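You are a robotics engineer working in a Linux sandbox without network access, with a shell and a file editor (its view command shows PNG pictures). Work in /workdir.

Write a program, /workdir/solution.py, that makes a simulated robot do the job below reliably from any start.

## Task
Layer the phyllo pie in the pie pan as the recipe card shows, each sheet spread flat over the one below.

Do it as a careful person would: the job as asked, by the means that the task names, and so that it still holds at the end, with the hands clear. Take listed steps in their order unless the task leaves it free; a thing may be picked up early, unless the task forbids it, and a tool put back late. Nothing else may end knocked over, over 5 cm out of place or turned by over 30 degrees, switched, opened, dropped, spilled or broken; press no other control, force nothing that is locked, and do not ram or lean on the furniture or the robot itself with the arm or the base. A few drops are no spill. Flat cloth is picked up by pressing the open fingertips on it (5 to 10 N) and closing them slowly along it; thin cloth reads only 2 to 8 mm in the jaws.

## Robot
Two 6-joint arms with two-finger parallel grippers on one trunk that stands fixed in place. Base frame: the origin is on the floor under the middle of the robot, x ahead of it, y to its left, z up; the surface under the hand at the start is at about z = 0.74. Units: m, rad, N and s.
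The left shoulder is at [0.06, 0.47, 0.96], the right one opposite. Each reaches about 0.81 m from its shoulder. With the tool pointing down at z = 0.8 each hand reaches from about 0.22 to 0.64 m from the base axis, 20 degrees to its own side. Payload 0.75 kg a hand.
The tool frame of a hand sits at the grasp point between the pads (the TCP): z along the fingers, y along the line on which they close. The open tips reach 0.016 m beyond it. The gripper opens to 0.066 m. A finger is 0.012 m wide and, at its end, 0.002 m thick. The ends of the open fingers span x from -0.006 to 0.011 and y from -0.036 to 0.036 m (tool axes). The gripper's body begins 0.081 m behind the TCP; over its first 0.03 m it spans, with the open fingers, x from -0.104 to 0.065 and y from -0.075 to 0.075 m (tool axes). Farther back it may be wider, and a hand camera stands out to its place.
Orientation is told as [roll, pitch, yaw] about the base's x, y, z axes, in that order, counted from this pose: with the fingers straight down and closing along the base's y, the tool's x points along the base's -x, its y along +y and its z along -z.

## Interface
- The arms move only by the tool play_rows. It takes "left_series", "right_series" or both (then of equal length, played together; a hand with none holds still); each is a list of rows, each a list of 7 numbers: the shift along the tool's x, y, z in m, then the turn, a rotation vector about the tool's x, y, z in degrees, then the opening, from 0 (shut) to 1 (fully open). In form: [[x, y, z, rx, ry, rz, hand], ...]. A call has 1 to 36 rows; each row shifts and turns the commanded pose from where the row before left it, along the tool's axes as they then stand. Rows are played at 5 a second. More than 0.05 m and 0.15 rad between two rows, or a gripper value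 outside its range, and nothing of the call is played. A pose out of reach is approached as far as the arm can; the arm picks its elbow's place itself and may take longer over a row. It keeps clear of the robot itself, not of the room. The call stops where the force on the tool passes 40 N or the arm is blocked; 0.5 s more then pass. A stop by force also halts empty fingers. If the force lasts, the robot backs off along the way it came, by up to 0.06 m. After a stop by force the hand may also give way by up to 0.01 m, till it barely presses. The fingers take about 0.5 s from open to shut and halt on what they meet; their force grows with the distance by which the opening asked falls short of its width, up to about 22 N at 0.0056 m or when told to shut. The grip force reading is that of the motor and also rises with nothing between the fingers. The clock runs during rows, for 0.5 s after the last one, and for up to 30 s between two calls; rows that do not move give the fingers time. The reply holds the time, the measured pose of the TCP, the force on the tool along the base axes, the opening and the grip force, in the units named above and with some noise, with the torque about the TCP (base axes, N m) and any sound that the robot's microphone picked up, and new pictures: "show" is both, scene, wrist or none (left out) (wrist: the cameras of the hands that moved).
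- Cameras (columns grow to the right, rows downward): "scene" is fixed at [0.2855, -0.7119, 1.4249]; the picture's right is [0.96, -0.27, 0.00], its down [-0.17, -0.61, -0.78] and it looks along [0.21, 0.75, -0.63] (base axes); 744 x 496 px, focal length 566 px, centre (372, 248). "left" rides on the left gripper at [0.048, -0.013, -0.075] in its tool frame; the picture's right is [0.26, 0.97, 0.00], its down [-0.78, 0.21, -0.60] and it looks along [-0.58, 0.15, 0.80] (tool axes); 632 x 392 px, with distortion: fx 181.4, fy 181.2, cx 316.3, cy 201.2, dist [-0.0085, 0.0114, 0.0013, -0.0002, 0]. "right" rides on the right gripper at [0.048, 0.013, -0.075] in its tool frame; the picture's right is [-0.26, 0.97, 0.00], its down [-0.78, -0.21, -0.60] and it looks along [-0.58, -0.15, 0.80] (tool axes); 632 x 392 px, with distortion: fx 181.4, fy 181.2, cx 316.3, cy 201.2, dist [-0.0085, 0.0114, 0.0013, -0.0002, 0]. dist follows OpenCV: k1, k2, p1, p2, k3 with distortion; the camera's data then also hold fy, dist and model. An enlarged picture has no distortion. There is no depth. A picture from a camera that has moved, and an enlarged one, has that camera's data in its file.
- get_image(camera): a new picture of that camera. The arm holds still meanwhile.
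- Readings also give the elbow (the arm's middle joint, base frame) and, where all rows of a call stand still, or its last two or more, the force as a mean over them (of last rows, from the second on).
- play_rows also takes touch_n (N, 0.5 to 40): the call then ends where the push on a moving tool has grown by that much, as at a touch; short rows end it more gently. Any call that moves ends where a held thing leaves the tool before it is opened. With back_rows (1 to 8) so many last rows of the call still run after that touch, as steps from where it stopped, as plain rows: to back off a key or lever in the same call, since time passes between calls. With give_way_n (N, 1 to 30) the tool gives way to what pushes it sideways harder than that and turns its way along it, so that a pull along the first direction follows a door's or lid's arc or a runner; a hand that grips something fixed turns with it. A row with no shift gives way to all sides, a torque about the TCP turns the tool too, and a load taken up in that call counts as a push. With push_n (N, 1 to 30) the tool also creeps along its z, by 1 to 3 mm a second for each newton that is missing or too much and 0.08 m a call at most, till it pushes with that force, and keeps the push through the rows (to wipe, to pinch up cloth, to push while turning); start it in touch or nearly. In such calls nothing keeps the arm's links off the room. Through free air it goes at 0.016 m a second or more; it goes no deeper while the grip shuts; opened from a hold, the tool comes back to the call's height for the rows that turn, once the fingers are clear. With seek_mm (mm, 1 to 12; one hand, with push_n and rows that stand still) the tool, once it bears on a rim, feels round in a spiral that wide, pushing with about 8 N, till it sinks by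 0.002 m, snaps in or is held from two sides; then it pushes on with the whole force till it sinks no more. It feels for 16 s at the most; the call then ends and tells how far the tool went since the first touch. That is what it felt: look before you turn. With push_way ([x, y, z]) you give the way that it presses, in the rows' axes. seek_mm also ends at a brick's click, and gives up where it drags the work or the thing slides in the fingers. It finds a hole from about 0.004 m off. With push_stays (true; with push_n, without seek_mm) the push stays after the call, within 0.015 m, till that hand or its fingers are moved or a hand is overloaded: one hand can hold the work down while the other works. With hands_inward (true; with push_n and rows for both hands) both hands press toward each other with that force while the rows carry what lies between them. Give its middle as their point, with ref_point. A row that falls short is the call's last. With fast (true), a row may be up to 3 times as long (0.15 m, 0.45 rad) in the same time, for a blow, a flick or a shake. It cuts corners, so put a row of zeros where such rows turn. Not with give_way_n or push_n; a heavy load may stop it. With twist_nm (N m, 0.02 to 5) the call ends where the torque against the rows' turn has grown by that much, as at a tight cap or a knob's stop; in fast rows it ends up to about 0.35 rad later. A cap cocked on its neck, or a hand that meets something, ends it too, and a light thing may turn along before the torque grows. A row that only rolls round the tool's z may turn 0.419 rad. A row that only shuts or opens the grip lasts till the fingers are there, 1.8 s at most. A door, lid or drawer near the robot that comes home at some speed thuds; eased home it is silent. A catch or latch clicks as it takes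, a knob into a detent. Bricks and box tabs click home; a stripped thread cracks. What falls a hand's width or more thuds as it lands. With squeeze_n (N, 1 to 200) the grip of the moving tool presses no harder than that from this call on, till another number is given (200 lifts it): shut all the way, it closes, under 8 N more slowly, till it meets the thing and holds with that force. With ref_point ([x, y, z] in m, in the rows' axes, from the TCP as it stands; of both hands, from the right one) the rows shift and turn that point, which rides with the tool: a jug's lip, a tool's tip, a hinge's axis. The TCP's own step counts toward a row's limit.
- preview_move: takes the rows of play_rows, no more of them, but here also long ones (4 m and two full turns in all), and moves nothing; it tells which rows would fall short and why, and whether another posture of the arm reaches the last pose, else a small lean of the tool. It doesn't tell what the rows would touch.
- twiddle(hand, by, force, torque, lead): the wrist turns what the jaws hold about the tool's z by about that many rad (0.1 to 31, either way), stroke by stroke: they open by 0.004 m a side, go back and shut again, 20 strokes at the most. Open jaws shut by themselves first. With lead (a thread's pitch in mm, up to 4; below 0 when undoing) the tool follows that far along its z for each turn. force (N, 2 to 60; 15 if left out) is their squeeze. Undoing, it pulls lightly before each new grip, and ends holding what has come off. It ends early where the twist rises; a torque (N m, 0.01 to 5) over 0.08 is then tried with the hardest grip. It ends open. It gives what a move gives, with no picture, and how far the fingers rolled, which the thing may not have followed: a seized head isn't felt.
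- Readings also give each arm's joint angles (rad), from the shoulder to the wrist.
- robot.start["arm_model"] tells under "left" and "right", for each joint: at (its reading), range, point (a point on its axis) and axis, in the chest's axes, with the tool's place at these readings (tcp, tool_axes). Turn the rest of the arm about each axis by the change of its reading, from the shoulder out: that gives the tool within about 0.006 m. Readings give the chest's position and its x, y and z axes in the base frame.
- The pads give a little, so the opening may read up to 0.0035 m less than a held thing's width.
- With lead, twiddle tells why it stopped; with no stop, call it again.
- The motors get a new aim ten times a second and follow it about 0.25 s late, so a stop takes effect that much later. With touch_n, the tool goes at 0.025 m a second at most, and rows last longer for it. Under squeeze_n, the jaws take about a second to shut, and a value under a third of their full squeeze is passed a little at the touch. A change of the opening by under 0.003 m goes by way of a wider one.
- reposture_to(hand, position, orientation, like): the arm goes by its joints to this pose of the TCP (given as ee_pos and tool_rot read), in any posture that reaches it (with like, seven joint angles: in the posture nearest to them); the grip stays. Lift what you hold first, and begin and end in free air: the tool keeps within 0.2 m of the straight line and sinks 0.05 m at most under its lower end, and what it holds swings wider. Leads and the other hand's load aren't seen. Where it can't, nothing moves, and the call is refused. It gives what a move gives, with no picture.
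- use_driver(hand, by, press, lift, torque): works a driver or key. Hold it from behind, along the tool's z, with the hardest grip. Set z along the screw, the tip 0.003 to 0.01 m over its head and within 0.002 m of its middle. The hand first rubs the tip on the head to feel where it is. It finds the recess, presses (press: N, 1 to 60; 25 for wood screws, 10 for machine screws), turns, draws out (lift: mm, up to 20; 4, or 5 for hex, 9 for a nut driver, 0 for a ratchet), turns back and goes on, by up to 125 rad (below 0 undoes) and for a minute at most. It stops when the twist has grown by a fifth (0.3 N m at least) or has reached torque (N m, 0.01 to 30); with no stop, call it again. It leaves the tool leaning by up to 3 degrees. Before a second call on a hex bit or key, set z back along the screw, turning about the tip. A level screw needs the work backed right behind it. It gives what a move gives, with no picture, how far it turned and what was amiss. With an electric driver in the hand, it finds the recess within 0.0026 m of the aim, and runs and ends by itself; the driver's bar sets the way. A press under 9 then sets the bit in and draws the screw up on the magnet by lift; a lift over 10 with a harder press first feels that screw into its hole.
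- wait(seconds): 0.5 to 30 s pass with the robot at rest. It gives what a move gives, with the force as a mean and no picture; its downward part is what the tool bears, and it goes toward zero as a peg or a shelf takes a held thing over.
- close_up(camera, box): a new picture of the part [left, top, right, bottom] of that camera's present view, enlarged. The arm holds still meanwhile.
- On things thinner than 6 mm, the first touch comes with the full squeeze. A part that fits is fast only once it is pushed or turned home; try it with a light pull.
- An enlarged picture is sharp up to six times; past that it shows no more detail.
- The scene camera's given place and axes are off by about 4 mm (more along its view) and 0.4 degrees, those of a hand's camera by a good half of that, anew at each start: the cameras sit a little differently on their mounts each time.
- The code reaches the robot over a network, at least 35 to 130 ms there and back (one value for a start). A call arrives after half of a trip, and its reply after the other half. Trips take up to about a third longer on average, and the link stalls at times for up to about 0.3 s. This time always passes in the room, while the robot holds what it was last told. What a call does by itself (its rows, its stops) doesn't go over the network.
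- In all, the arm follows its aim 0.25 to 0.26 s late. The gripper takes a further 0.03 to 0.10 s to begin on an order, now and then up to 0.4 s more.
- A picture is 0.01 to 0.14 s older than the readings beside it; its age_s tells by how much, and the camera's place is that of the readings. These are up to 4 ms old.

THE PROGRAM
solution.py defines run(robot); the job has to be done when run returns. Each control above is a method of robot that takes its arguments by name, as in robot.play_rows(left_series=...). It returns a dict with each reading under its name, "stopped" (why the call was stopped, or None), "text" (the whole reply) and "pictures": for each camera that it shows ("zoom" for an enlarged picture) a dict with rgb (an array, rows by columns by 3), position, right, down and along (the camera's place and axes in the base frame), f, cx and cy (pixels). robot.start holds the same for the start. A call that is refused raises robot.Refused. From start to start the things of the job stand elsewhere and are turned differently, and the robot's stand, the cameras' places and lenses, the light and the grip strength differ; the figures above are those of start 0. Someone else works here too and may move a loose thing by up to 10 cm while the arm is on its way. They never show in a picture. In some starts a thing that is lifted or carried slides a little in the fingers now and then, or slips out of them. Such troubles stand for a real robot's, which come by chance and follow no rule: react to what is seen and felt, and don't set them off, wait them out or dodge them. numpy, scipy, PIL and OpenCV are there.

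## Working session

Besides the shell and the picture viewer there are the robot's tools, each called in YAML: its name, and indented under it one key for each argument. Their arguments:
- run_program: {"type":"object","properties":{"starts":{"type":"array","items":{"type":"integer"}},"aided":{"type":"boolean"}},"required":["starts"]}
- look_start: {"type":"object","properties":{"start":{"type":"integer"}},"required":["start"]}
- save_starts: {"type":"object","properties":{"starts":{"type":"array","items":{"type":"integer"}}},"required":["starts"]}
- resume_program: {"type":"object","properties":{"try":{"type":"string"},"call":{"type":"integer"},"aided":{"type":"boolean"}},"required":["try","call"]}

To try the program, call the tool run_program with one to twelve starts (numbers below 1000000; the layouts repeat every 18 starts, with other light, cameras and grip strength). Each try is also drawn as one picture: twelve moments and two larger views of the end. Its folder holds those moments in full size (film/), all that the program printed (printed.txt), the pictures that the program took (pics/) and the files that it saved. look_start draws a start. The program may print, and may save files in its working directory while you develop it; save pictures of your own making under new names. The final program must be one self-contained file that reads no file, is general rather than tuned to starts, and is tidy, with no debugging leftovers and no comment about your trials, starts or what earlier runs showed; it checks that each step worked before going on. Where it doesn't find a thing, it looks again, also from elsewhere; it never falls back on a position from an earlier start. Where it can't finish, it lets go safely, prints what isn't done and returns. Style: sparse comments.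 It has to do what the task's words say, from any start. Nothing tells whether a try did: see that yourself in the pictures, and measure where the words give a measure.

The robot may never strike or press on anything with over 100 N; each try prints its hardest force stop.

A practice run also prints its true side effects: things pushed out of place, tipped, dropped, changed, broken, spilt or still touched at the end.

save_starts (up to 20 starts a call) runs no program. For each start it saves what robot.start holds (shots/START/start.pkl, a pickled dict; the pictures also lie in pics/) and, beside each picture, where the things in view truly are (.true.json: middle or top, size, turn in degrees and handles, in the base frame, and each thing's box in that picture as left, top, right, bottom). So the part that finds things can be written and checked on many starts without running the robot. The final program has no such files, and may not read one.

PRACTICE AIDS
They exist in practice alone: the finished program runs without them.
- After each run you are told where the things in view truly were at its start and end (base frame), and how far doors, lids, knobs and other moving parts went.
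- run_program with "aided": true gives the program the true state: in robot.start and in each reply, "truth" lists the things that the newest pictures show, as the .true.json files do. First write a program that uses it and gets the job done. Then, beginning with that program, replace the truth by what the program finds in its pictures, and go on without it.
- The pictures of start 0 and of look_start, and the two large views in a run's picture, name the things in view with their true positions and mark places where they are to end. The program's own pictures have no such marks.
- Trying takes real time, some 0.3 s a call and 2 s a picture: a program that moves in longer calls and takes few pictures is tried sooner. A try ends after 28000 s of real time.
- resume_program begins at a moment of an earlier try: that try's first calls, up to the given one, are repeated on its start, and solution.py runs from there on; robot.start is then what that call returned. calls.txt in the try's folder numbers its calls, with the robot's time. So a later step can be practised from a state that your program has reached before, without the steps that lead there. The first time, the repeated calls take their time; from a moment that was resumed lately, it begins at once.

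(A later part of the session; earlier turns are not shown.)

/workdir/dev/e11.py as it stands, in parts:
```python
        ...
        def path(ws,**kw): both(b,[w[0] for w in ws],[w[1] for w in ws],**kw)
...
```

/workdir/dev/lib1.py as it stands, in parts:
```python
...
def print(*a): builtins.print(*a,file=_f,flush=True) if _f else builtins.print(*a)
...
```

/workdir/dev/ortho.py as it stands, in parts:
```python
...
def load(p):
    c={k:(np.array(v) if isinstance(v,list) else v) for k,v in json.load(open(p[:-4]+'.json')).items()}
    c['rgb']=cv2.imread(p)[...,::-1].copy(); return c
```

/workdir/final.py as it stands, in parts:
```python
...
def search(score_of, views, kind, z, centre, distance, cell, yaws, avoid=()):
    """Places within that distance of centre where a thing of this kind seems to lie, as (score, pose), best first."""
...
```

```bash
cd /workdir; sed -n 820,1200p solution.py
```

```text
    """Chooses the hand's orientation all along the way; flip says which finger goes under the sheet.

    The sheet turns with the hand, so the hand has to keep the angle at which it took it."""
    def directions(skews, pitches):
        return pointing(sheet[2] + rad(skews)[:, None], rad(pitches)).reshape(-1, 3)

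    def scooping():
        z = directions(range(-98, 15, 4), range(26, 59, 4)) if keep is None else keep[None]
        R, aside = frame(z, -flip * UP), wrap(bearing(z) - sheet[2] + rad(30))
        ps = [at_tip(tip, R, JAW, flip) for tip in scoop_path(sheet, z)[:2]]
        trouble = [3 * strain(side, p, R) + overlap(p, R, JAW, pan, board, TABLE + 0.005, level + 0.004) for p in ps]
        steepness = np.degrees(np.arcsin(-z[:, 2]))
        return 10 * np.maximum(*trouble) + ((steepness - 38) / 10) ** 2 + (aside / rad(30)) ** 2, ps[1], R

    def holding(i, angle):
        (tip, yaw, slope), last = stages[i], i == len(stages) - 1
        if i == 0:
            R, width = frame(choices, -flip * pointing(yaw + ASKEW, slope - np.pi / 2)), 0.04
        else:
            angle = 0.92 * angle - TWIST
            R, width = headed(choices, yaw + angle, flip), 0.02 * last
        p, normal = at_tip(tip, R, width, flip), -flip * R[..., 1]
        twist, steeper = wrap(bearing(normal) - yaw - ASKEW), np.arccos(normal[:, 2]) - slope
        awry = (np.maximum(twist, -0.6 * twist) / rad(16 if i else 25)) ** 2 + (steeper / rad(30)) ** 2
        cost = 10 * strain(side, p, R) + (wrap(heading(R, flip) - yaw - angle) / rad(2)) ** 2 + weights[i] * awry
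        if gripped and i > 6 and not last:
            # An edge that leaves the fingers steeply gets under the hand on the way down and folds over.
            droop = np.arcsin(normal @ pointing(yaw + rad([0, -90])).T)
            cost += ((np.maximum(droop - rad([30, 24]), 0) / rad([5, 8])) ** 2).sum(1)
        cost, p, R = (a[np.argsort(cost)[:50]] for a in (cost, p, R))
        cost += 10 * overlap(p, R, width, pan, board, RIM + 0.004, level + 0.004)
        if last:
            cost += 10 * overlap(p + retreat(R), R, width, pan, board, TABLE, TABLE, 0.008)
        return cost, p, R

    held = CORNER + (0.018, -0.016) if keep is None else local(sheet, scoop_path(sheet, keep)[-1])[:2]
    stages = drag_path(sheet, held, pan, level)
    weights = np.r_[5, np.ones(len(stages) - 5), 2, 3, 5, 8]
    choices, first = directions(range(-130, 101, 6), (25, 30, 35, 40, 45, 51, 58, 65, 73)), scooping()
    if gripped:
        R, yaw = gripped
        start = [first, (np.zeros(1), at_tip(stages[0][0], R[None]), R[None])]
        ways = [start + [holding(i, heading(R, flip) - yaw) for i in range(1, len(stages))]]
    else:
        ways = ([first] + [holding(i, angle) for i in range(len(stages))] for angle in rad(np.arange(-80, 31, 5)))
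    cost, axes = min((cheapest(side, steps) for steps in ways), key=lambda way: way[0])
    return Plan(cost, side, flip, [stage[0] for stage in stages], axes)


def retreat(R):
    """The step that draws the fingers out from under a laid corner."""
    return 0.012 * UP - 0.035 * unit(R[..., 2] * (1, 1, 0))


def best_plan(*layout):
    plans = (plan_sheet(side, flip, *layout) for side in SIDE for flip in (1, -1))
    return min(plans, key=lambda plan: plan.cost - 3 * plan.flip)


def above(point, azimuth, pitch, R):
    """The TCP that has the fingertips just over the height of point, with the pads at it."""
    return at_tip(point + (0.002 + 0.007 * np.cos(pitch)) * UP + 0.005 * np.cos(pitch) * pointing(azimuth), R)


def best_grip(item, others, pan, board, goal, keep=None):
    """The easiest way for the left hand to take a filling and set it down flat at goal."""
    middle, grips = place(item.pose, (0, 0)), []
    turns = pan[2] + rad(np.arange(-180, 180, 15))
    for pitch, room in product(rad((40, 45, 52, 60, 70, 80, 90)), (0.02, 0.012)):
        width, Rs = item.size[1] + room, facing(turns, pitch)
        ps = above(goal + 0.006 * UP, turns, pitch, Rs)
        putting = (10 * (strain('left', ps, Rs) + overlap(ps, Rs, width, pan, board, TABLE, TABLE))
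                   + 3 * strain('left', ps + 0.07 * UP, Rs) + 2 * wrap(turns - pan[2], np.pi / 2) ** 2)
        for quarter, askew in product(range(0, 360, 90 if item.kind == 'butter' else 180), (0, -18, 18)):
            azimuth = item.pose[2] + rad(quarter + askew)
            sides = np.outer((0.5, -0.5), pointing(azimuth + np.pi / 2))
            low = np.maximum(item.underside(middle + sides * item.size[1]), item.on.top(middle + sides * width))
            R = turn(np.arctan2(low[0] - low[1], width) * pointing(azimuth)) @ facing(azimuth, pitch)
            p = above(middle + low.mean() * UP, azimuth, pitch, R)
            cost = (10 * (strain('left', p, R) + overlap(p, R, width, pan, board, TABLE - 0.01, TABLE))
                    + 3 * strain('left', p + 0.08 * UP, R) + 4 * (np.pi / 2 - pitch) ** 2 - 150 * room + abs(askew))
            hand = p + hand_points(width) @ R.T
            for other in others:
                beside = hand[hand[:, 2] < other.underside(hand) + other.thickness + 0.003]
                cost += 4e3 * (0.004 - other.beyond(beside).max(-1)).max(initial=0)
            if keep is not None:
                cost += 50 * norm(turn_of(keep.T @ R)) ** 2
            costs = cost + putting + 0.3 * ((joints('left', ps, Rs)[0] - joints('left', p, R)[0])[:, 3:] ** 2).sum(1)
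            grips.append(Grip(costs.min(), width, (p, R), (ps[costs.argmin()], Rs[costs.argmin()])))
    return min(grips, key=lambda grip: grip.cost)


# ---------------------------------------------------------------- the job

# Where the hands look from: x, y, z, azimuth and pitch of the left hand, mirrored for the right.
OUTLOOKS = ((0.245, 0.24, 1.25, -10, 72), (0.22, 0.29, 1.29, -15, 68), (0.24, 0.33, 1.2, -15, 74),
            (0.33, 0.3, 1.22, -20, 76))
# The feta lies beside the butter below it, not on top, where it would slide off.
SLOTS = {'butter': ((0, 0.052), (0, -0.052)), 'feta': ((0.06, 0), (-0.06, 0))}
GRIPPED = {'butter': (0.029, 0.036), 'feta': (0.035, 0.0445)}
TRIES, CRAMPED = 5, 70


class Trouble(Exception):
    pass


class Cook:
    def __init__(self, robot):
        self.robot, self.arms = robot, {side: Arm(robot, side) for side in SIDE}
        self.outlooks, self.belief, self.level = dict.fromkeys(SIDE), Belief(), PAN_FLOOR
        self.views = self.room = self.board = self.mat = self.pan = None

    def look(self, side):
        return View(self.robot.get_image(camera=side)['pictures'][side], self.arms[side])

    def go(self, side, pose):
        arm, self.outlooks[side] = self.arms[side], None
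        for _ in range(2):
            with suppress(self.robot.Refused):
                if arm.jump(*pose):
                    return
            arm.move([raised(arm.pose(), 0.08)])
        raise Trouble(f'the {side} arm was stopped on its way')

    def withdraw(self, outlook=OUTLOOKS[0]):
        x, y, z, azimuth, pitch = outlook
        for side, arm in sorted(self.arms.items(), key=lambda item: -item[1].pose()[0][2]):
            if self.outlooks[side] != outlook:
                self.go(side, (np.array([x, SIDE[side] * y, z]), facing(SIDE[side] * rad(azimuth), rad(pitch))))
                arm.grip(0, 1)
                self.outlooks[side] = outlook

    def take_in(self):
        """Finds board, mat and pan where they stood, or else anew."""
        if self.room:
            supported = well_supported(self.belief.fit(self.views, self.room, (10, 5, 3)), self.pan)
            if self.belief.settle(supported and find_pan(self.views, self.room[:2], self.pan) is self.pan):
                return True
        room = find_room(self.belief, self.views)
        if room:
            self.board, self.mat, self.pan = self.room = room
        return room

    def survey(self, wanted, find, first=0):
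        """Looks over the table, from one place after another until find() gives something."""
        for i in range(len(OUTLOOKS)):
            self.withdraw(OUTLOOKS[(first + i) % len(OUTLOOKS)])
            self.views = [self.look(side) for side in SIDE]
            found = self.take_in() and find()
            if found:
                return found
        raise Trouble(f'cannot see {wanted}')

    def close_look(self, view, things, reaches, support=0.5):
        """Locates the hand among the things; False if the first of them is not where it was."""
        self.belief.fit([view], list(dict.fromkeys(things + self.room)), reaches)
        moved = norm((things[0].pose - things[0].guess)[:2])
        good = self.belief.settle(things[0].support > support and moved < 0.03 and norm(view.value[3:]) < 0.012)
        if good:
            view.arm.seen_from, view.arm.rest = view.pivot, view.value
        return good

    def give_up(self):
        """Opens the hands where they are and takes them away."""
        with suppress(Trouble, self.robot.Refused):
            for side, arm in self.arms.items():
                if self.outlooks[side] is None:
                    arm.grip(1)
            self.withdraw()

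    # ------------------------------------------------------------ sheets

    def top_sheet(self):
        sheet = find_top_sheet(self.views[1], self.board)
        if sheet:
            self.belief.fit(self.views, [sheet], (6, 4, 3))
            return self.belief.settle(sheet.support > 0.4) and sheet

    def scoop(self, sheet):
        """Slips one finger under the sheet's overhanging corner and shuts.

        Gives the plan if the corner is held and the pan still stands where the plan has it."""
        def poses(height=0.):
            R = plan.axes[0]
            return [(at_tip(tip + height * UP, R, JAW, plan.flip), R) for tip in scoop_path(sheet.pose, R[:, 2])]

        def replanned(gripped=None):
            return plan_sheet(plan.side, plan.flip, sheet.pose, self.board.pose, self.pan.pose, self.level,
                              plan.axes[0][:, 2], gripped)

        plan = best_plan(sheet.pose, self.board.pose, self.pan.pose, self.level)
        arm = self.arms[plan.side]
        self.go(plan.side, poses(0.11)[0])
        arm.move([(*poses(0.09)[0], 1.), poses(0.07)[0]], step=0.02, squeeze_n=200)
        for height, reaches in ((0.03, (30, 15, 8, 4)), (0., (12, 6, 4))):
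            if not self.close_look(self.look(plan.side), [sheet], reaches):
                arm.move([poses(0.11)[0]])
                return None
            plan = replanned()
            arm.move([poses(height)[0]], step=0.015, learn=0.7)
        tip, R = scoop_path(sheet.pose, plan.axes[0][:, 2])[-1], plan.axes[1]
        closing = [(at_tip(tip + 0.003 * UP * (w < 0.6), R, w * JAW, plan.flip), R, w)
                   for w in (0.6, 0.45, 0.3, 0.15, 0.)]
        if arm.move(poses()[1:2], step=0.008, learn=0.7):
            arm.move(poses()[1:] + closing, step=0.008)
            arm.grip(0, 2)
            if holds_sheet(arm, 0.0008) and norm(arm.pose()[0] - closing[-1][0]) < 0.015:
                before, view = next(v for v in self.views if v.arm is not arm), self.look(OTHER[plan.side])
                view.value = before.value
                if not has_shifted(self.pan, before, view):
                    return replanned((arm.pose()[1], sheet.pose[2] + swivel(view, sheet)))
        self.let_go(arm)

    def let_go(self, arm):
        """Opens a little and draws the fingers out from under the sheet."""
        p, R = arm.true_goal()
        flip, opening = -np.sign(R[2, 1]), max(arm.opening, 0.3)
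        tip = p + TIP * R[:, 2] + flip * R[:, 1] * arm.opening * JAW / 2
        steps = [(0, (arm.opening + opening) / 2), (0, opening), (retreat(R), opening)]
        arm.move([(at_tip(tip + step, R, w * JAW, flip), R, w) for step, w in steps], step=0.012)
        arm.move([raised(arm.true_goal(), 0.1)], step=0.015)

    def drag(self, plan):
        arm = self.arms[plan.side]
        path = [(at_tip(tip, R), R) for tip, R in zip(plan.tips[1:], plan.axes[2:])]
        for i in range(0, len(path), 4):
            arm.move(path[i:i + 4], step=0.012, swing=0.07)
            if not holds_sheet(arm):
                break
        self.let_go(arm)

    def lies_spread(self, below, taken):
        """Whether dough fills the pan and hides the filling below, and the sheet taken is gone from the board."""
        rest = find_top_sheet(self.views[1], self.board)
        return (filled(self.views, self.pan, self.level) > 0.85 and (not rest or rest.pose[1] < taken.pose[1] - 0.015)
                and not (below and any(map(self.is_inside, fillings_at_pan(self.views, below, self.pan)))))

    def add_sheet(self, below):
        for attempt in range(TRIES):
            sheet = self.survey('a sheet on the board', self.top_sheet, attempt)
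            plan = self.scoop(sheet)
            if plan:
                self.drag(plan)
                self.survey('the sheet lie spread in the pan', lambda: self.lies_spread(below, sheet))
                self.level += SIZES['sheet'][2]
                return
        raise Trouble('cannot get hold of the sheet')

    # ------------------------------------------------------------ fillings

    def loose_fillings(self, kind):
        found = find_fillings(self.views[0], kind, self.mat, [self.board, self.pan])
        self.belief.fit(self.views[:1], found + [self.mat], (4, 3))
        fillings = [Shape(kind, filling.pose, self.mat) for filling in found if filling.support > 0.55]
        self.belief.settle(False)
        return fillings

    def slot(self, offset):
        return place(self.pan.pose, offset, self.level)

    def is_inside(self, filling, margin=-0.002):
        return within(self.pan.pose, SHEET, filling.corners(), margin).all()

    def spot(self, view, fillings, reaches):
        """Finds the fillings again from close by, the first where it was or near there; None if it is gone."""
        def shapes(pose):
            return [Shape(f.kind, pose if f is fillings[0] else f.pose, f.on) for f in fillings]

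        def support(pose):
            return self.belief.fit([view], shapes(pose) + self.room, reaches)[0, 0]

        self.belief.fit([view], self.room, 3 * np.array(reaches))
        pose, near = fillings[0].pose, filling_near(view, fillings[0], 0.04)
        found = shapes(max(near[1], pose, key=support) if near else pose)
        return found if self.close_look(view, found, reaches, 0.25 if near else 0.5) else None

    def grip_for(self, item, others, offset, keep=None):
        return best_grip(item, others, self.pan.pose, self.board.pose, self.slot(offset), keep)

    def pick(self, item, others, offset, misses):
        """Takes the filling gently; gives the grip if it is held."""
        arm, grip = self.arms['left'], self.grip_for(item, others, offset)
        self.go('left', raised(grip.take, 0.11))
        arm.move([(*raised(grip.take, 0.085), 1.), raised(grip.take, 0.07)], step=0.015)
        for height, reaches in ((0.035 + 0.005 * misses, (15, 8, 4)), (0.018, (10, 5, 4))):
            seen = self.spot(self.look('left'), [item] + others, reaches)
            if seen:
                item, *others = seen
                grip = self.grip_for(item, others, offset, grip.take[1])
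            if not seen or grip.cost > CRAMPED:
                arm.move([raised(arm.true_goal(), 0.06)])
                return None
            arm.move([raised(grip.take, height + 0.02), raised(grip.take, height)], step=0.015, learn=0.7)
        opening = min(1., grip.width / JAW)
        arm.move([(*raised(grip.take, 0.016), opening), grip.take], step=0.006)
        for stuck in range(4):
            # So gentle a squeeze cannot shut fingertips that bear on the mat.
            if stuck or arm.borne > 6:
                arm.move([raised(grip.take, arm.pose()[0][2] - grip.take[0][2] + 0.0015)])
            arm.grip(0, 8, squeeze_n=3)
            if arm.width < GRIPPED[item.kind][1]:
                break
        held = holds(arm, item)
        if not held:
            arm.grip(opening)
        arm.move([raised(grip.take, 0.09)], step=0.015)
        return grip if held and holds(arm, item) else None

    def put(self, item, grip):
        arm = self.arms['left']
        arm.move([raised(grip.put, 0.09), raised(grip.put, 0.03)], learn=0.7)
        held = holds(arm, item)
        if held:
            arm.move([grip.put], step=0.006)
        arm.grip(min(1., (item.size[1] + 0.012) / JAW))
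        arm.move([raised(arm.true_goal(), 0.1)], step=0.015)
        return held

    def take_stock(self, kind, unserved, margin):
        """The free slots in the pan and the fillings to go there; None if the count does not add up."""
        free, items, strays = list(SLOTS[kind]), self.loose_fillings(kind), []
        for filling in fillings_at_pan(self.views, kind, self.pan):
            if free and self.is_inside(filling, margin):
                free.remove(min(free, key=lambda offset: norm(self.slot(offset)[:2] - filling.pose[:2])))
            elif all(norm((filling.pose - item.pose)[:2]) > 0.03 for item in items):
                strays.append(filling)
        items += strays[:max(len(free) - len(items), 0)]
        if len(items) == len(free) or (free == unserved and (items or not free)):
            return free, items[:len(free)]
        if len(items) == len(unserved):  # white on white hardly shows in a bright picture
            return unserved, items

    def add_fillings(self, kind):
        unserved, misses = list(SLOTS[kind]), 0
        while True:
            margin = -0.002 if misses < 3 else 0.02
            free, items = self.survey(f'all the {kind}', lambda: self.take_stock(kind, unserved, margin), misses)
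            if not free:
                self.level += 0.004
                return
            if misses == TRIES:
                raise Trouble(f'cannot bring the {kind} into the pan')
            around = items + (self.loose_fillings('feta') if kind == 'butter' else [])
            beside = {item: [other for other in around if other is not item] for item in items}
            cost = {(item, offset): self.grip_for(item, beside[item], offset).cost for item in items for offset in free}
            pairings = [list(zip(items, order)) for order in permutations(free)]
            item, offset = min(min(pairings, key=lambda pairs: sum(map(cost.get, pairs))), key=cost.get)
            grip = self.pick(item, beside[item], offset, misses)
            served = grip and self.put(item, grip) and offset in unserved
            if served:
                unserved.remove(offset)
            misses += not served


def raised(pose, height):
    return pose[0] + height * UP, pose[1]


def holds_sheet(arm, least=0.0004):
    return least < arm.width < 0.01


def holds(arm, item):
    return GRIPPED[item.kind][0] < arm.width < GRIPPED[item.kind][1]


def run(robot):
    cook, below = Cook(robot), None
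    for done, layer in enumerate(RECIPE):
        try:
            if layer == 'sheet':
                cook.add_sheet(below)
            else:
                cook.add_fillings(layer)
        except (Trouble, robot.Refused) as trouble:
            print(f'Stopped: {trouble}. Not done: {", ".join(RECIPE[done:])}.')
            cook.give_up()
            return
        below = layer
    print('The pie is layered.')
```

```bash
cd /workdir; cut -c1-200 runs/074_start225/calls.txt | head -170; ls runs/074_start225/pics | grep png | tr '\n' ' '
```

```text
1 1.4 s reposture_to
2 2.6 s play_rows
3 4.0 s reposture_to
4 5.3 s play_rows
5 5.4 s get_image
6 5.6 s get_image
7 11.3 s reposture_to
8 13.2 s play_rows
9 13.3 s get_image
10 15.1 s play_rows
11 15.3 s get_image
12 16.9 s play_rows
13 18.5 s play_rows
14 22.0 s play_rows
15 23.1 s play_rows
16 23.2 s get_image
17 27.3 s play_rows
18 31.4 s play_rows
19 34.2 s play_rows
20 35.7 s play_rows
21 37.6 s play_rows
22 39.6 s play_rows
23 42.6 s reposture_to
24 43.7 s play_rows
25 43.8 s get_image
26 44.0 s get_image
27 44.9 s get_image
28 45.1 s get_image
29 49.2 s reposture_to
30 51.3 s play_rows
31 51.4 s get_image
32 53.2 s play_rows
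33 53.4 s get_image
34 54.7 s play_rows
35 55.7 s reposture_to
36 56.5 s play_rows
37 58.8 s reposture_to
38 60.0 s play_rows
39 60.2 s get_image
40 60.3 s get_image
41 64.7 s reposture_to
42 66.7 s play_rows
43 66.9 s get_image
44 68.5 s play_rows
45 68.7 s get_image
46 70.2 s play_rows
47 71.7 s play_rows
48 72.5 s play_rows
49 76.2 s play_rows
50 78.2 s play_rows
51 82.9 s play_rows
52 84.7 s play_rows
53 86.6 s play_rows
54 88.6 s play_rows
55 90.8 s reposture_to
56 94.2 s play_rows
57 94.4 s get_image
58 94.5 s get_image
59 98.5 s reposture_to
60 100.4 s play_rows
61 100.5 s get_image
62 102.1 s play_rows
63 102.2 s get_image
64 103.8 s play_rows
65 105.3 s play_rows
66 106.2 s play_rows
67 109.9 s play_rows
68 111.7 s play_rows
69 115.4 s play_rows
70 117.0 s play_rows
71 118.9 s play_rows
72 120.9 s play_rows
73 123.2 s reposture_to
74 126.6 s play_rows
75 126.8 s get_image
76 126.9 s get_image
77 128.9 s reposture_to
78 129.8 s play_rows
79 130.8 s reposture_to
80 131.6 s play_rows
81 131.8 s get_image
82 131.9 s get_image
83 137.7 s reposture_to
84 139.6 s play_rows
85 139.7 s get_image
86 141.6 s play_rows
87 141.7 s get_image
88 143.4 s play_rows
89 145.0 s play_rows
90 148.2 s play_rows
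91 149.4 s play_rows
92 149.6 s get_image
93 153.7 s play_rows
94 157.9 s play_rows
95 160.8 s play_rows
96 162.2 s play_rows
97 164.1 s play_rows
98 166.2 s play_rows
99 169.2 s reposture_to
100 170.3 s play_rows
101 170.4 s get_image
102 170.6 s get_image
103 171.7 s get_image
104 171.8 s get_image
105 175.4 s reposture_to
106 177.3 s play_rows
107 177.4 s get_image
108 179.2 s play_rows
109 179.3 s get_image
110 180.9 s play_rows
111 182.4 s play_rows
112 189.4 s play_rows
113 190.8 s play_rows
114 193.5 s play_rows
115 195.4 s play_rows
116 198.9 s play_rows
117 200.5 s play_rows
118 202.0 s play_rows
119 204.0 s play_rows
120 206.1 s reposture_to
121 210.3 s play_rows
122 210.4 s get_image
123 210.6 s get_image
124 214.7 s reposture_to
125 216.6 s play_rows
126 216.7 s get_image
127 218.5 s play_rows
128 218.6 s get_image
129 220.2 s play_rows
130 221.6 s play_rows
131 225.5 s play_rows
132 226.8 s play_rows
133 229.1 s play_rows
134 231.0 s play_rows
135 235.3 s play_rows
136 236.9 s play_rows
137 239.2 s play_rows
138 241.3 s play_rows
139 243.4 s reposture_to
140 247.7 s play_rows
141 247.9 s get_image
142 248.0 s get_image
143 249.6 s get_image
144 249.7 s get_image
145 255.7 s reposture_to
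146 257.6 s play_rows
147 257.7 s get_image
148 259.6 s play_rows
149 259.8 s get_image
150 261.4 s play_rows
151 263.1 s play_rows
152 266.3 s play_rows
153 267.4 s play_rows
154 267.5 s get_image
155 271.6 s play_rows
156 276.9 s play_rows
157 279.8 s play_rows
158 281.2 s play_rows
159 283.1 s play_rows
160 285.1 s play_rows
161 287.9 s reposture_to
162 288.7 s play_rows
163 288.9 s get_image
164 289.0 s get_image
000_left.png 000_right.png 000_scene.png 006_left.png 007_right.png 011_left.png 013_left.png 020_right.png 032_left.png 033_right.png 034_left.png 036_right.png 040_left.png 042_left.png 049_left.png 050_right.png 054_left.png 056_left.png 073_left.png 074_right.png 078_left.png 080_left.png 095_left.png 096_right.png 102_left.png 103_right.png 107_left.png 109_left.png 115_right.png 126_left.png 127_right.png 128_left.png 130_right.png 133_left.png 135_left.png 151_left.png 152_right.png 156_left.png 158_left.png 173_left.png 174_right.png 175_left.png 176_right.png 180_left.png 182_left.png 187_right.png 198_left.png 199_right.png 
```

```bash
cd /workdir; cat > dev/pattern.py <<'E'
import sys,glob
for d in sorted(glob.glob('runs/%s_start*'%sys.argv[1])):
    s=''
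    for l in open(d+'/calls.txt'):
        w=l.split()
        s+={'reposture_to':' J','play_rows':'p','get_image':'i'}.get(w[3],'?')
    print(d[-3:],s)
E
python3 dev/pattern.py 074; ls dev | head -80
```

```text
224  Jp Jpii Jpipippppipppppp Jpiiii Jpipipppppppp Jpii Jpipipppppppp Jpiiii Jpipippppipppppp Jpiiii Jpipippppppppp Jpii Jpipipppppppp Jpiiii Jpipippppipppppp Jpii
225  Jp Jpii Jpipippppipppppp Jpiiii Jpipip Jp Jpii Jpipippppppppp Jpii Jpipippppppppp Jpii Jp Jpii Jpipippppipppppp Jpiiii Jpipipppppppppp Jpii Jpipipppppppppp Jpiiii Jpipippppipppppp Jpii
226  Jp Jpii Jpipippppipppppp Jpiiii Jpipipppppppppp Jpii Jpipip Jp Jpii Jpipipppppppp Jpii Jp Jpii Jpipippppipppppp Jpiiii Jpipippppppppp Jpii Jpipipppppppp Jpiiii Jpipippppipppppp Jpii
227  Jp Jpii Jpipippppipppppp Jpiiii Jpipip Jp Jpii Jpipippppppppp Jpii Jpipipppppppp Jpii Jp Jpii Jpipippppipppppp Jpiiii Jpipippppppppp Jpii Jpipipppppppp Jpiiii Jpipippppipppppp Jpii
228  Jp Jpii Jpipippppipppppp Jpiiii Jpipipppppppppp Jpii Jpipipppppppp Jpiiii Jpipippppipppppp Jpiiii Jpipipppppppp Jpii Jpipipppppppp Jpiiii Jpipippppipppppp Jpii
229  Jp Jpii Jpipippppipppppp Jpiiii Jpipipppppppp Jpii Jpipipppppppp Jpiiii Jpipippppipppppp Jpiiii Jpipipppppppp Jpii Jpipipppppppp Jpiiii Jpipippppipppppp Jpii
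230  Jp Jpii Jpipippppipppppp Jpiiii Jpipipppppppp Jpii Jpipipppppppp Jpiiii Jpipippppipppppp Jpiiii Jpipipppppppp Jpii Jpipipppppppp Jpiiii Jpipippppipppppp Jpii
231  Jp Jpii Jpipippppipppppp Jpiiii Jpipippppppppp Jpii Jpipipppppppppp Jpiiii Jpipippppipppppp Jpiiii Jpipipppppppp Jpii Jpipippppppppp Jpiiii Jpipippppipppppp Jpii
232  Jp Jpii Jpipippppipppppp Jpiiii Jpipip Jp Jpii Jpipippppppppp Jpii Jpipipppppppp Jpii Jp Jpii Jpipippppipppppp Jpiiii Jpipipppppppp Jpii Jpipippppppppp Jpiiii Jpipippppipppppp Jpii
233  Jp Jpii Jpipippppipppppp Jpiiii Jpipipppppppp Jpii Jpipipppppppp Jpiiii Jpipippppipppppp Jpiiii Jpipippppppppp Jpii Jpipipppppppp Jpiiii Jpipippppipppppp Jpii
234  Jp Jpii Jpipippppipppppp Jpiiii Jpipip Jp Jpii Jpipippppppppp Jpii Jpipipppppppp Jpii Jp Jpii Jpipippppipppppp Jpiiii Jpipipppppppp Jpii Jpipipppppppppp Jpiiii Jpipippppipppppp Jpii
236  Jp Jpii Jpipippppipppppp Jpiiii Jpipipppppp Jp Jpii Jpipippppppppp Jpii Jpipipppppppp Jpii Jp Jpii Jpipippppipppppp Jpiiii Jpipippppppppp Jpii Jpipipppppppp Jpiiii Jpipippppipppppp Jpii
aid.py
c_plan_024.py
case.py
d10.py
d11.py
d12.py
d13.py
d2.py
d3.py
d4.py
d5.py
d6.py
d7.py
d8.py
d9.py
dbg.py
dr.py
drop.py
ds.py
dump.py
e1.py
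e10.py
e11.py
e12.py
e13.py
e14.py
e15.py
e16.py
e2.py
e3.py
e4.py
e5.py
e6.py
e7.py
e8.py
e9.py
ed.py
f1.py
f2.py
fine.py
fit1.py
g1.py
g2.py
g3.py
g4.py
g5.py
gain.py
h1.py
h2.py
h3.py
h4.py
h5.py
h6.py
h7.py
hook.py
lab.py
lay.py
lg.sh
lib0.py
lib1.py
lib2.py
lib3.py
m1.py
mk.sh
mkcase.py
mkres.py
mont.py
off.py
old
one.py
ortho.py
ov.py
p1.py
p10.py
p11.py
p2.py
p20.py
p21.py
p22.py
p3.py
```

View /workdir/runs/074_start225/film.png

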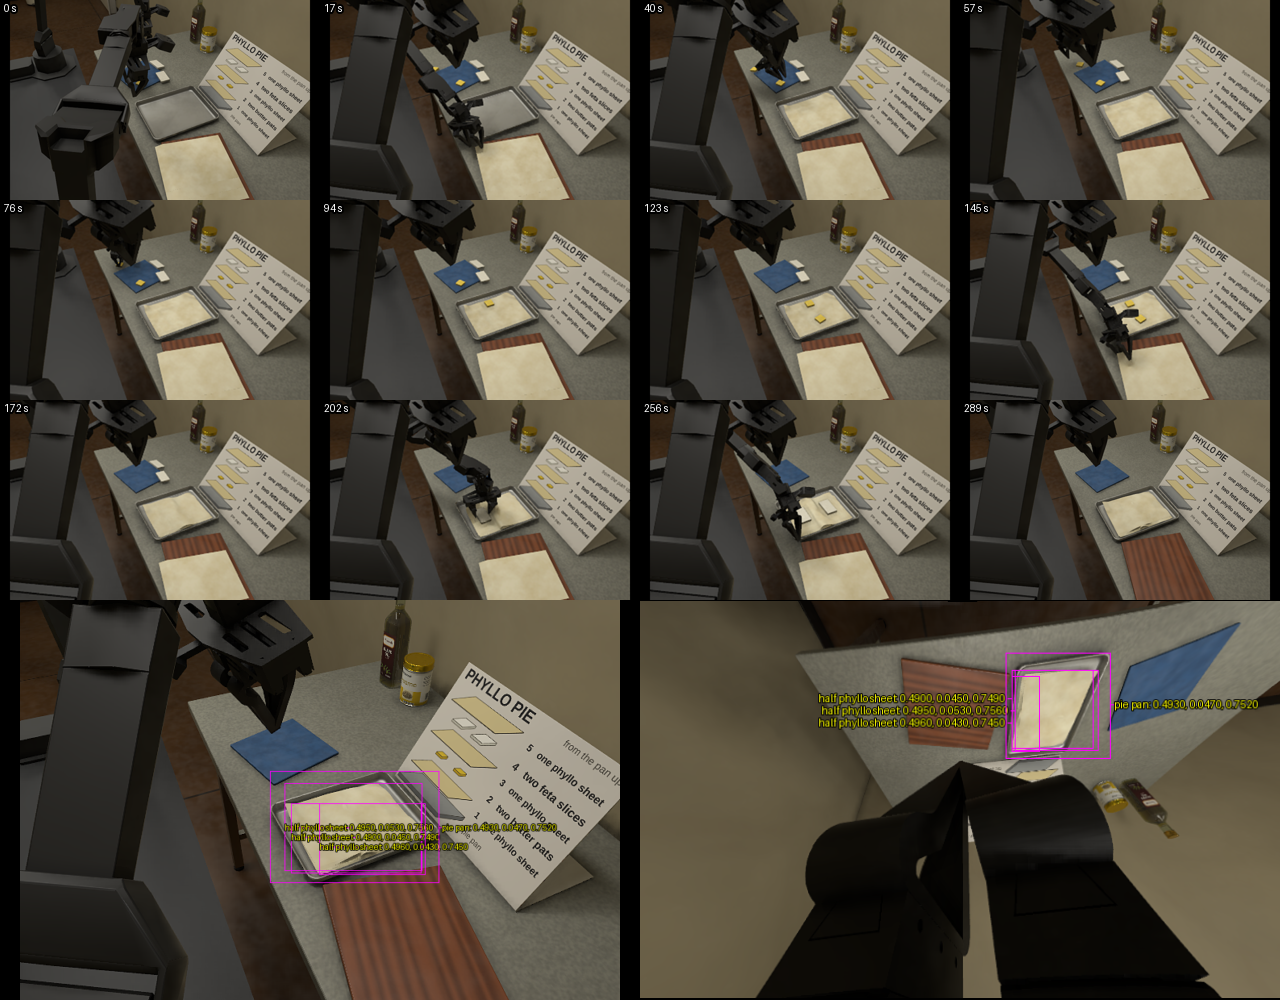

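```bash
cd /workdir; cat > dev/abort.py <<'E'
import glob,re,cv2,numpy as np,os
rows=[]
for s in (225,226,227,232,234,236):
    d='runs/074_start%d'%s
    calls=[l.split()[3] for l in open(d+'/calls.txt')]
    pics=sorted(p for p in glob.glob(d+'/pics/*.png') if not os.path.basename(p).startswith('000'))
    pat=''.join({'reposture_to':'J','play_rows':'p','get_image':'i'}[c] for c in calls)
    m=re.search(r'JpipipJpJpii|JpipippppppJpJpii',pat)
    n=pat[:m.start()].count('i')
    left=[p for p in pics[:n] if 'left' in p][-1]
    sel=[left,pics[n],pics[n+1],pics[n+2]]
    print(s,m.start(),[os.path.basename(p) for p in sel])
    ims=[]
    for k,p in enumerate(sel):
        im=cv2.imread(p)
        im=im[20:220,150:470] if k in (0,3) else im[0:250,100:500]
        im=cv2.resize(im,(400,250),interpolation=cv2.INTER_CUBIC)
        cv2.putText(im,'%d %s'%(s,os.path.basename(p)[:3]),(4,14),0,0.5,(0,0,255),1)
        ims.append(im)
    rows.append(np.hstack(ims))
cv2.imwrite('dev/abort074.png',np.vstack(rows))
E
python3 dev/abort.py
```

```text
225 28 ['034_left.png', '040_left.png', '042_left.png', '049_left.png']
226 47 ['059_left.png', '064_left.png', '066_left.png', '073_left.png']
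227 28 ['034_left.png', '039_left.png', '041_left.png', '048_left.png']
232 28 ['034_left.png', '039_left.png', '041_left.png', '049_left.png']
234 28 ['034_left.png', '039_left.png', '041_left.png', '049_left.png']
236 28 ['033_left.png', '038_left.png', '040_left.png', '054_left.png']
```

View /workdir/dev/abort074.png

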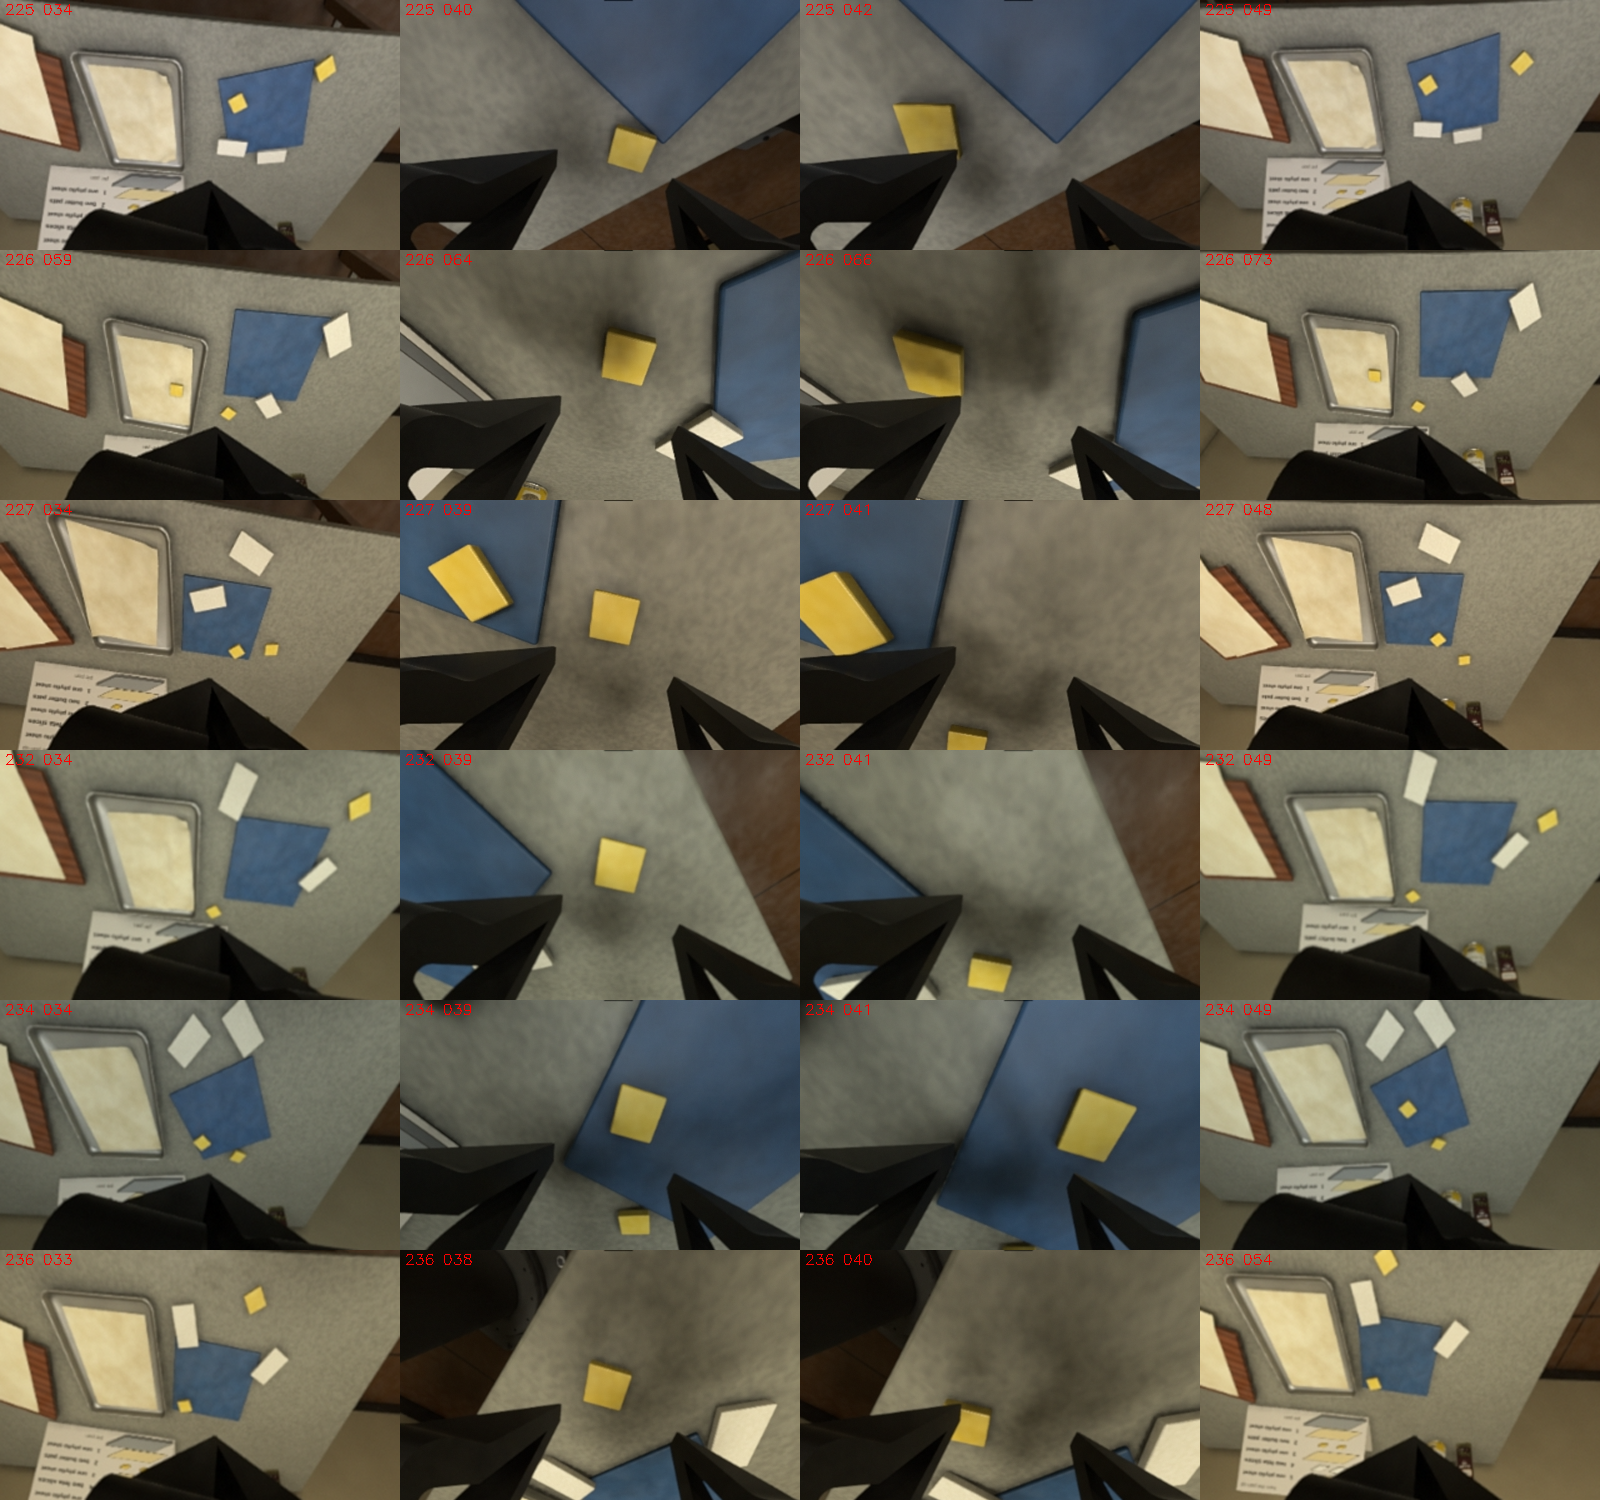

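```bash
cd /workdir; cat > dev/layers074.py <<'E'
import glob,re,cv2,numpy as np,os,sys
run=sys.argv[1]
rows=[]
for d in sorted(glob.glob('runs/%s_start*'%run)):
    s=d.split('start')[1]
    calls=[l.split()[3] for l in open(d+'/calls.txt')]
    pics=sorted(p for p in glob.glob(d+'/pics/*.png') if not os.path.basename(p).startswith('000'))
    pat=''.join({'reposture_to':'J','play_rows':'p','get_image':'i'}[c] for c in calls)
    starts=[m.start() for m in re.finditer(r'Jpipip{3,5}ip',pat)]
    sel=[]
    for st in starts[1:]+[len(pat)]:
        n=pat[:st].count('i')
        sel.append([p for p in pics[:n] if 'left' in p][-1])
    ims=[]
    for p in sel[-3:]:
        im=cv2.imread(p)[35:175,180:400]
        im=cv2.resize(im,(286,182),interpolation=cv2.INTER_CUBIC)
        cv2.putText(im,'%s %s'%(s,os.path.basename(p)[:3]),(4,14),0,0.5,(0,0,255),1)
        ims.append(im)
    while len(ims)<3: ims.append(np.zeros_like(ims[0]))
    rows.append(np.hstack(ims))
while len(rows)%2: rows.append(np.zeros_like(rows[0]))
h=len(rows)//2
cv2.imwrite('dev/layers%s.png'%run,np.hstack([np.vstack(rows[:h]),np.vstack(rows[h:])]))
E
python3 dev/layers074.py 074
python3 - <<'E'
import json,cv2,numpy as np
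for n in ('033','038','040','054','058','060'):
    try:
        j=json.load(open('/workdir/runs/074_start236/pics/%s_left.json'%n))
    except Exception as e:
        print(n,e); continue
    im=cv2.imread('/workdir/runs/074_start236/pics/%s_left.png'%n).astype(float)+5
    m=((np.log(im[...,1]/im[...,0])>0.6)&(im[...,1]>70)).astype(np.uint8)
    k,lab,st,c=cv2.connectedComponentsWithStats(m)
    out=[]
    for i in range(1,k):
        if st[i,4]>40:
            d=np.array(j['right'])*(c[i,0]-j['cx'])/j['f']+np.array(j['down'])*(c[i,1]-j['cy'])/j['f']+np.array(j['along'])
            p=np.array(j['position']); P=p+d*(0.748-p[2])/d[2]
            out.append((np.round(P[:2],3).tolist(),int(st[i,4])))
    print(n,np.round(j['position'],3),out)
E
ls runs/074_start236/pics | grep png | tr '\n' ' '
```

```text
033 [0.177 0.236 1.303] [([0.326, 0.305], 209), ([0.593, 0.163], 68)]
038 [0.266 0.343 0.891] [([0.304, 0.287], 1724), ([0.547, 0.125], 172), ([0.902, 0.28], 157), ([1.307, 0.517], 66), ([1.424, -0.538], 45)]
040 [0.265 0.326 0.858] [([0.297, 0.238], 1063), ([0.548, 0.121], 194), ([2.282, -1.462], 44), ([2.521, -1.33], 58)]
054 [0.151 0.291 1.337] [([0.312, 0.215], 210), ([0.594, 0.163], 63), ([0.866, 0.405], 46)]
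058 [Errno 2] No such file or directory: '/workdir/runs/074_start236/pics/058_left.json'
060 [Errno 2] No such file or directory: '/workdir/runs/074_start236/pics/060_left.json'
000_left.png 000_right.png 000_scene.png 005_left.png 006_right.png 010_right.png 012_right.png 019_left.png 031_left.png 032_right.png 033_left.png 034_right.png 038_left.png 040_left.png 054_left.png 055_right.png 059_left.png 061_left.png 077_left.png 078_right.png 082_left.png 084_left.png 098_left.png 099_right.png 104_left.png 105_right.png 109_right.png 111_right.png 117_left.png 128_left.png 129_right.png 130_left.png 131_right.png 134_left.png 137_left.png 151_left.png 152_right.png 155_left.png 157_left.png 170_left.png 171_right.png 172_left.png 173_right.png 177_right.png 179_right.png 184_left.png 195_left.png 196_right.png 
```

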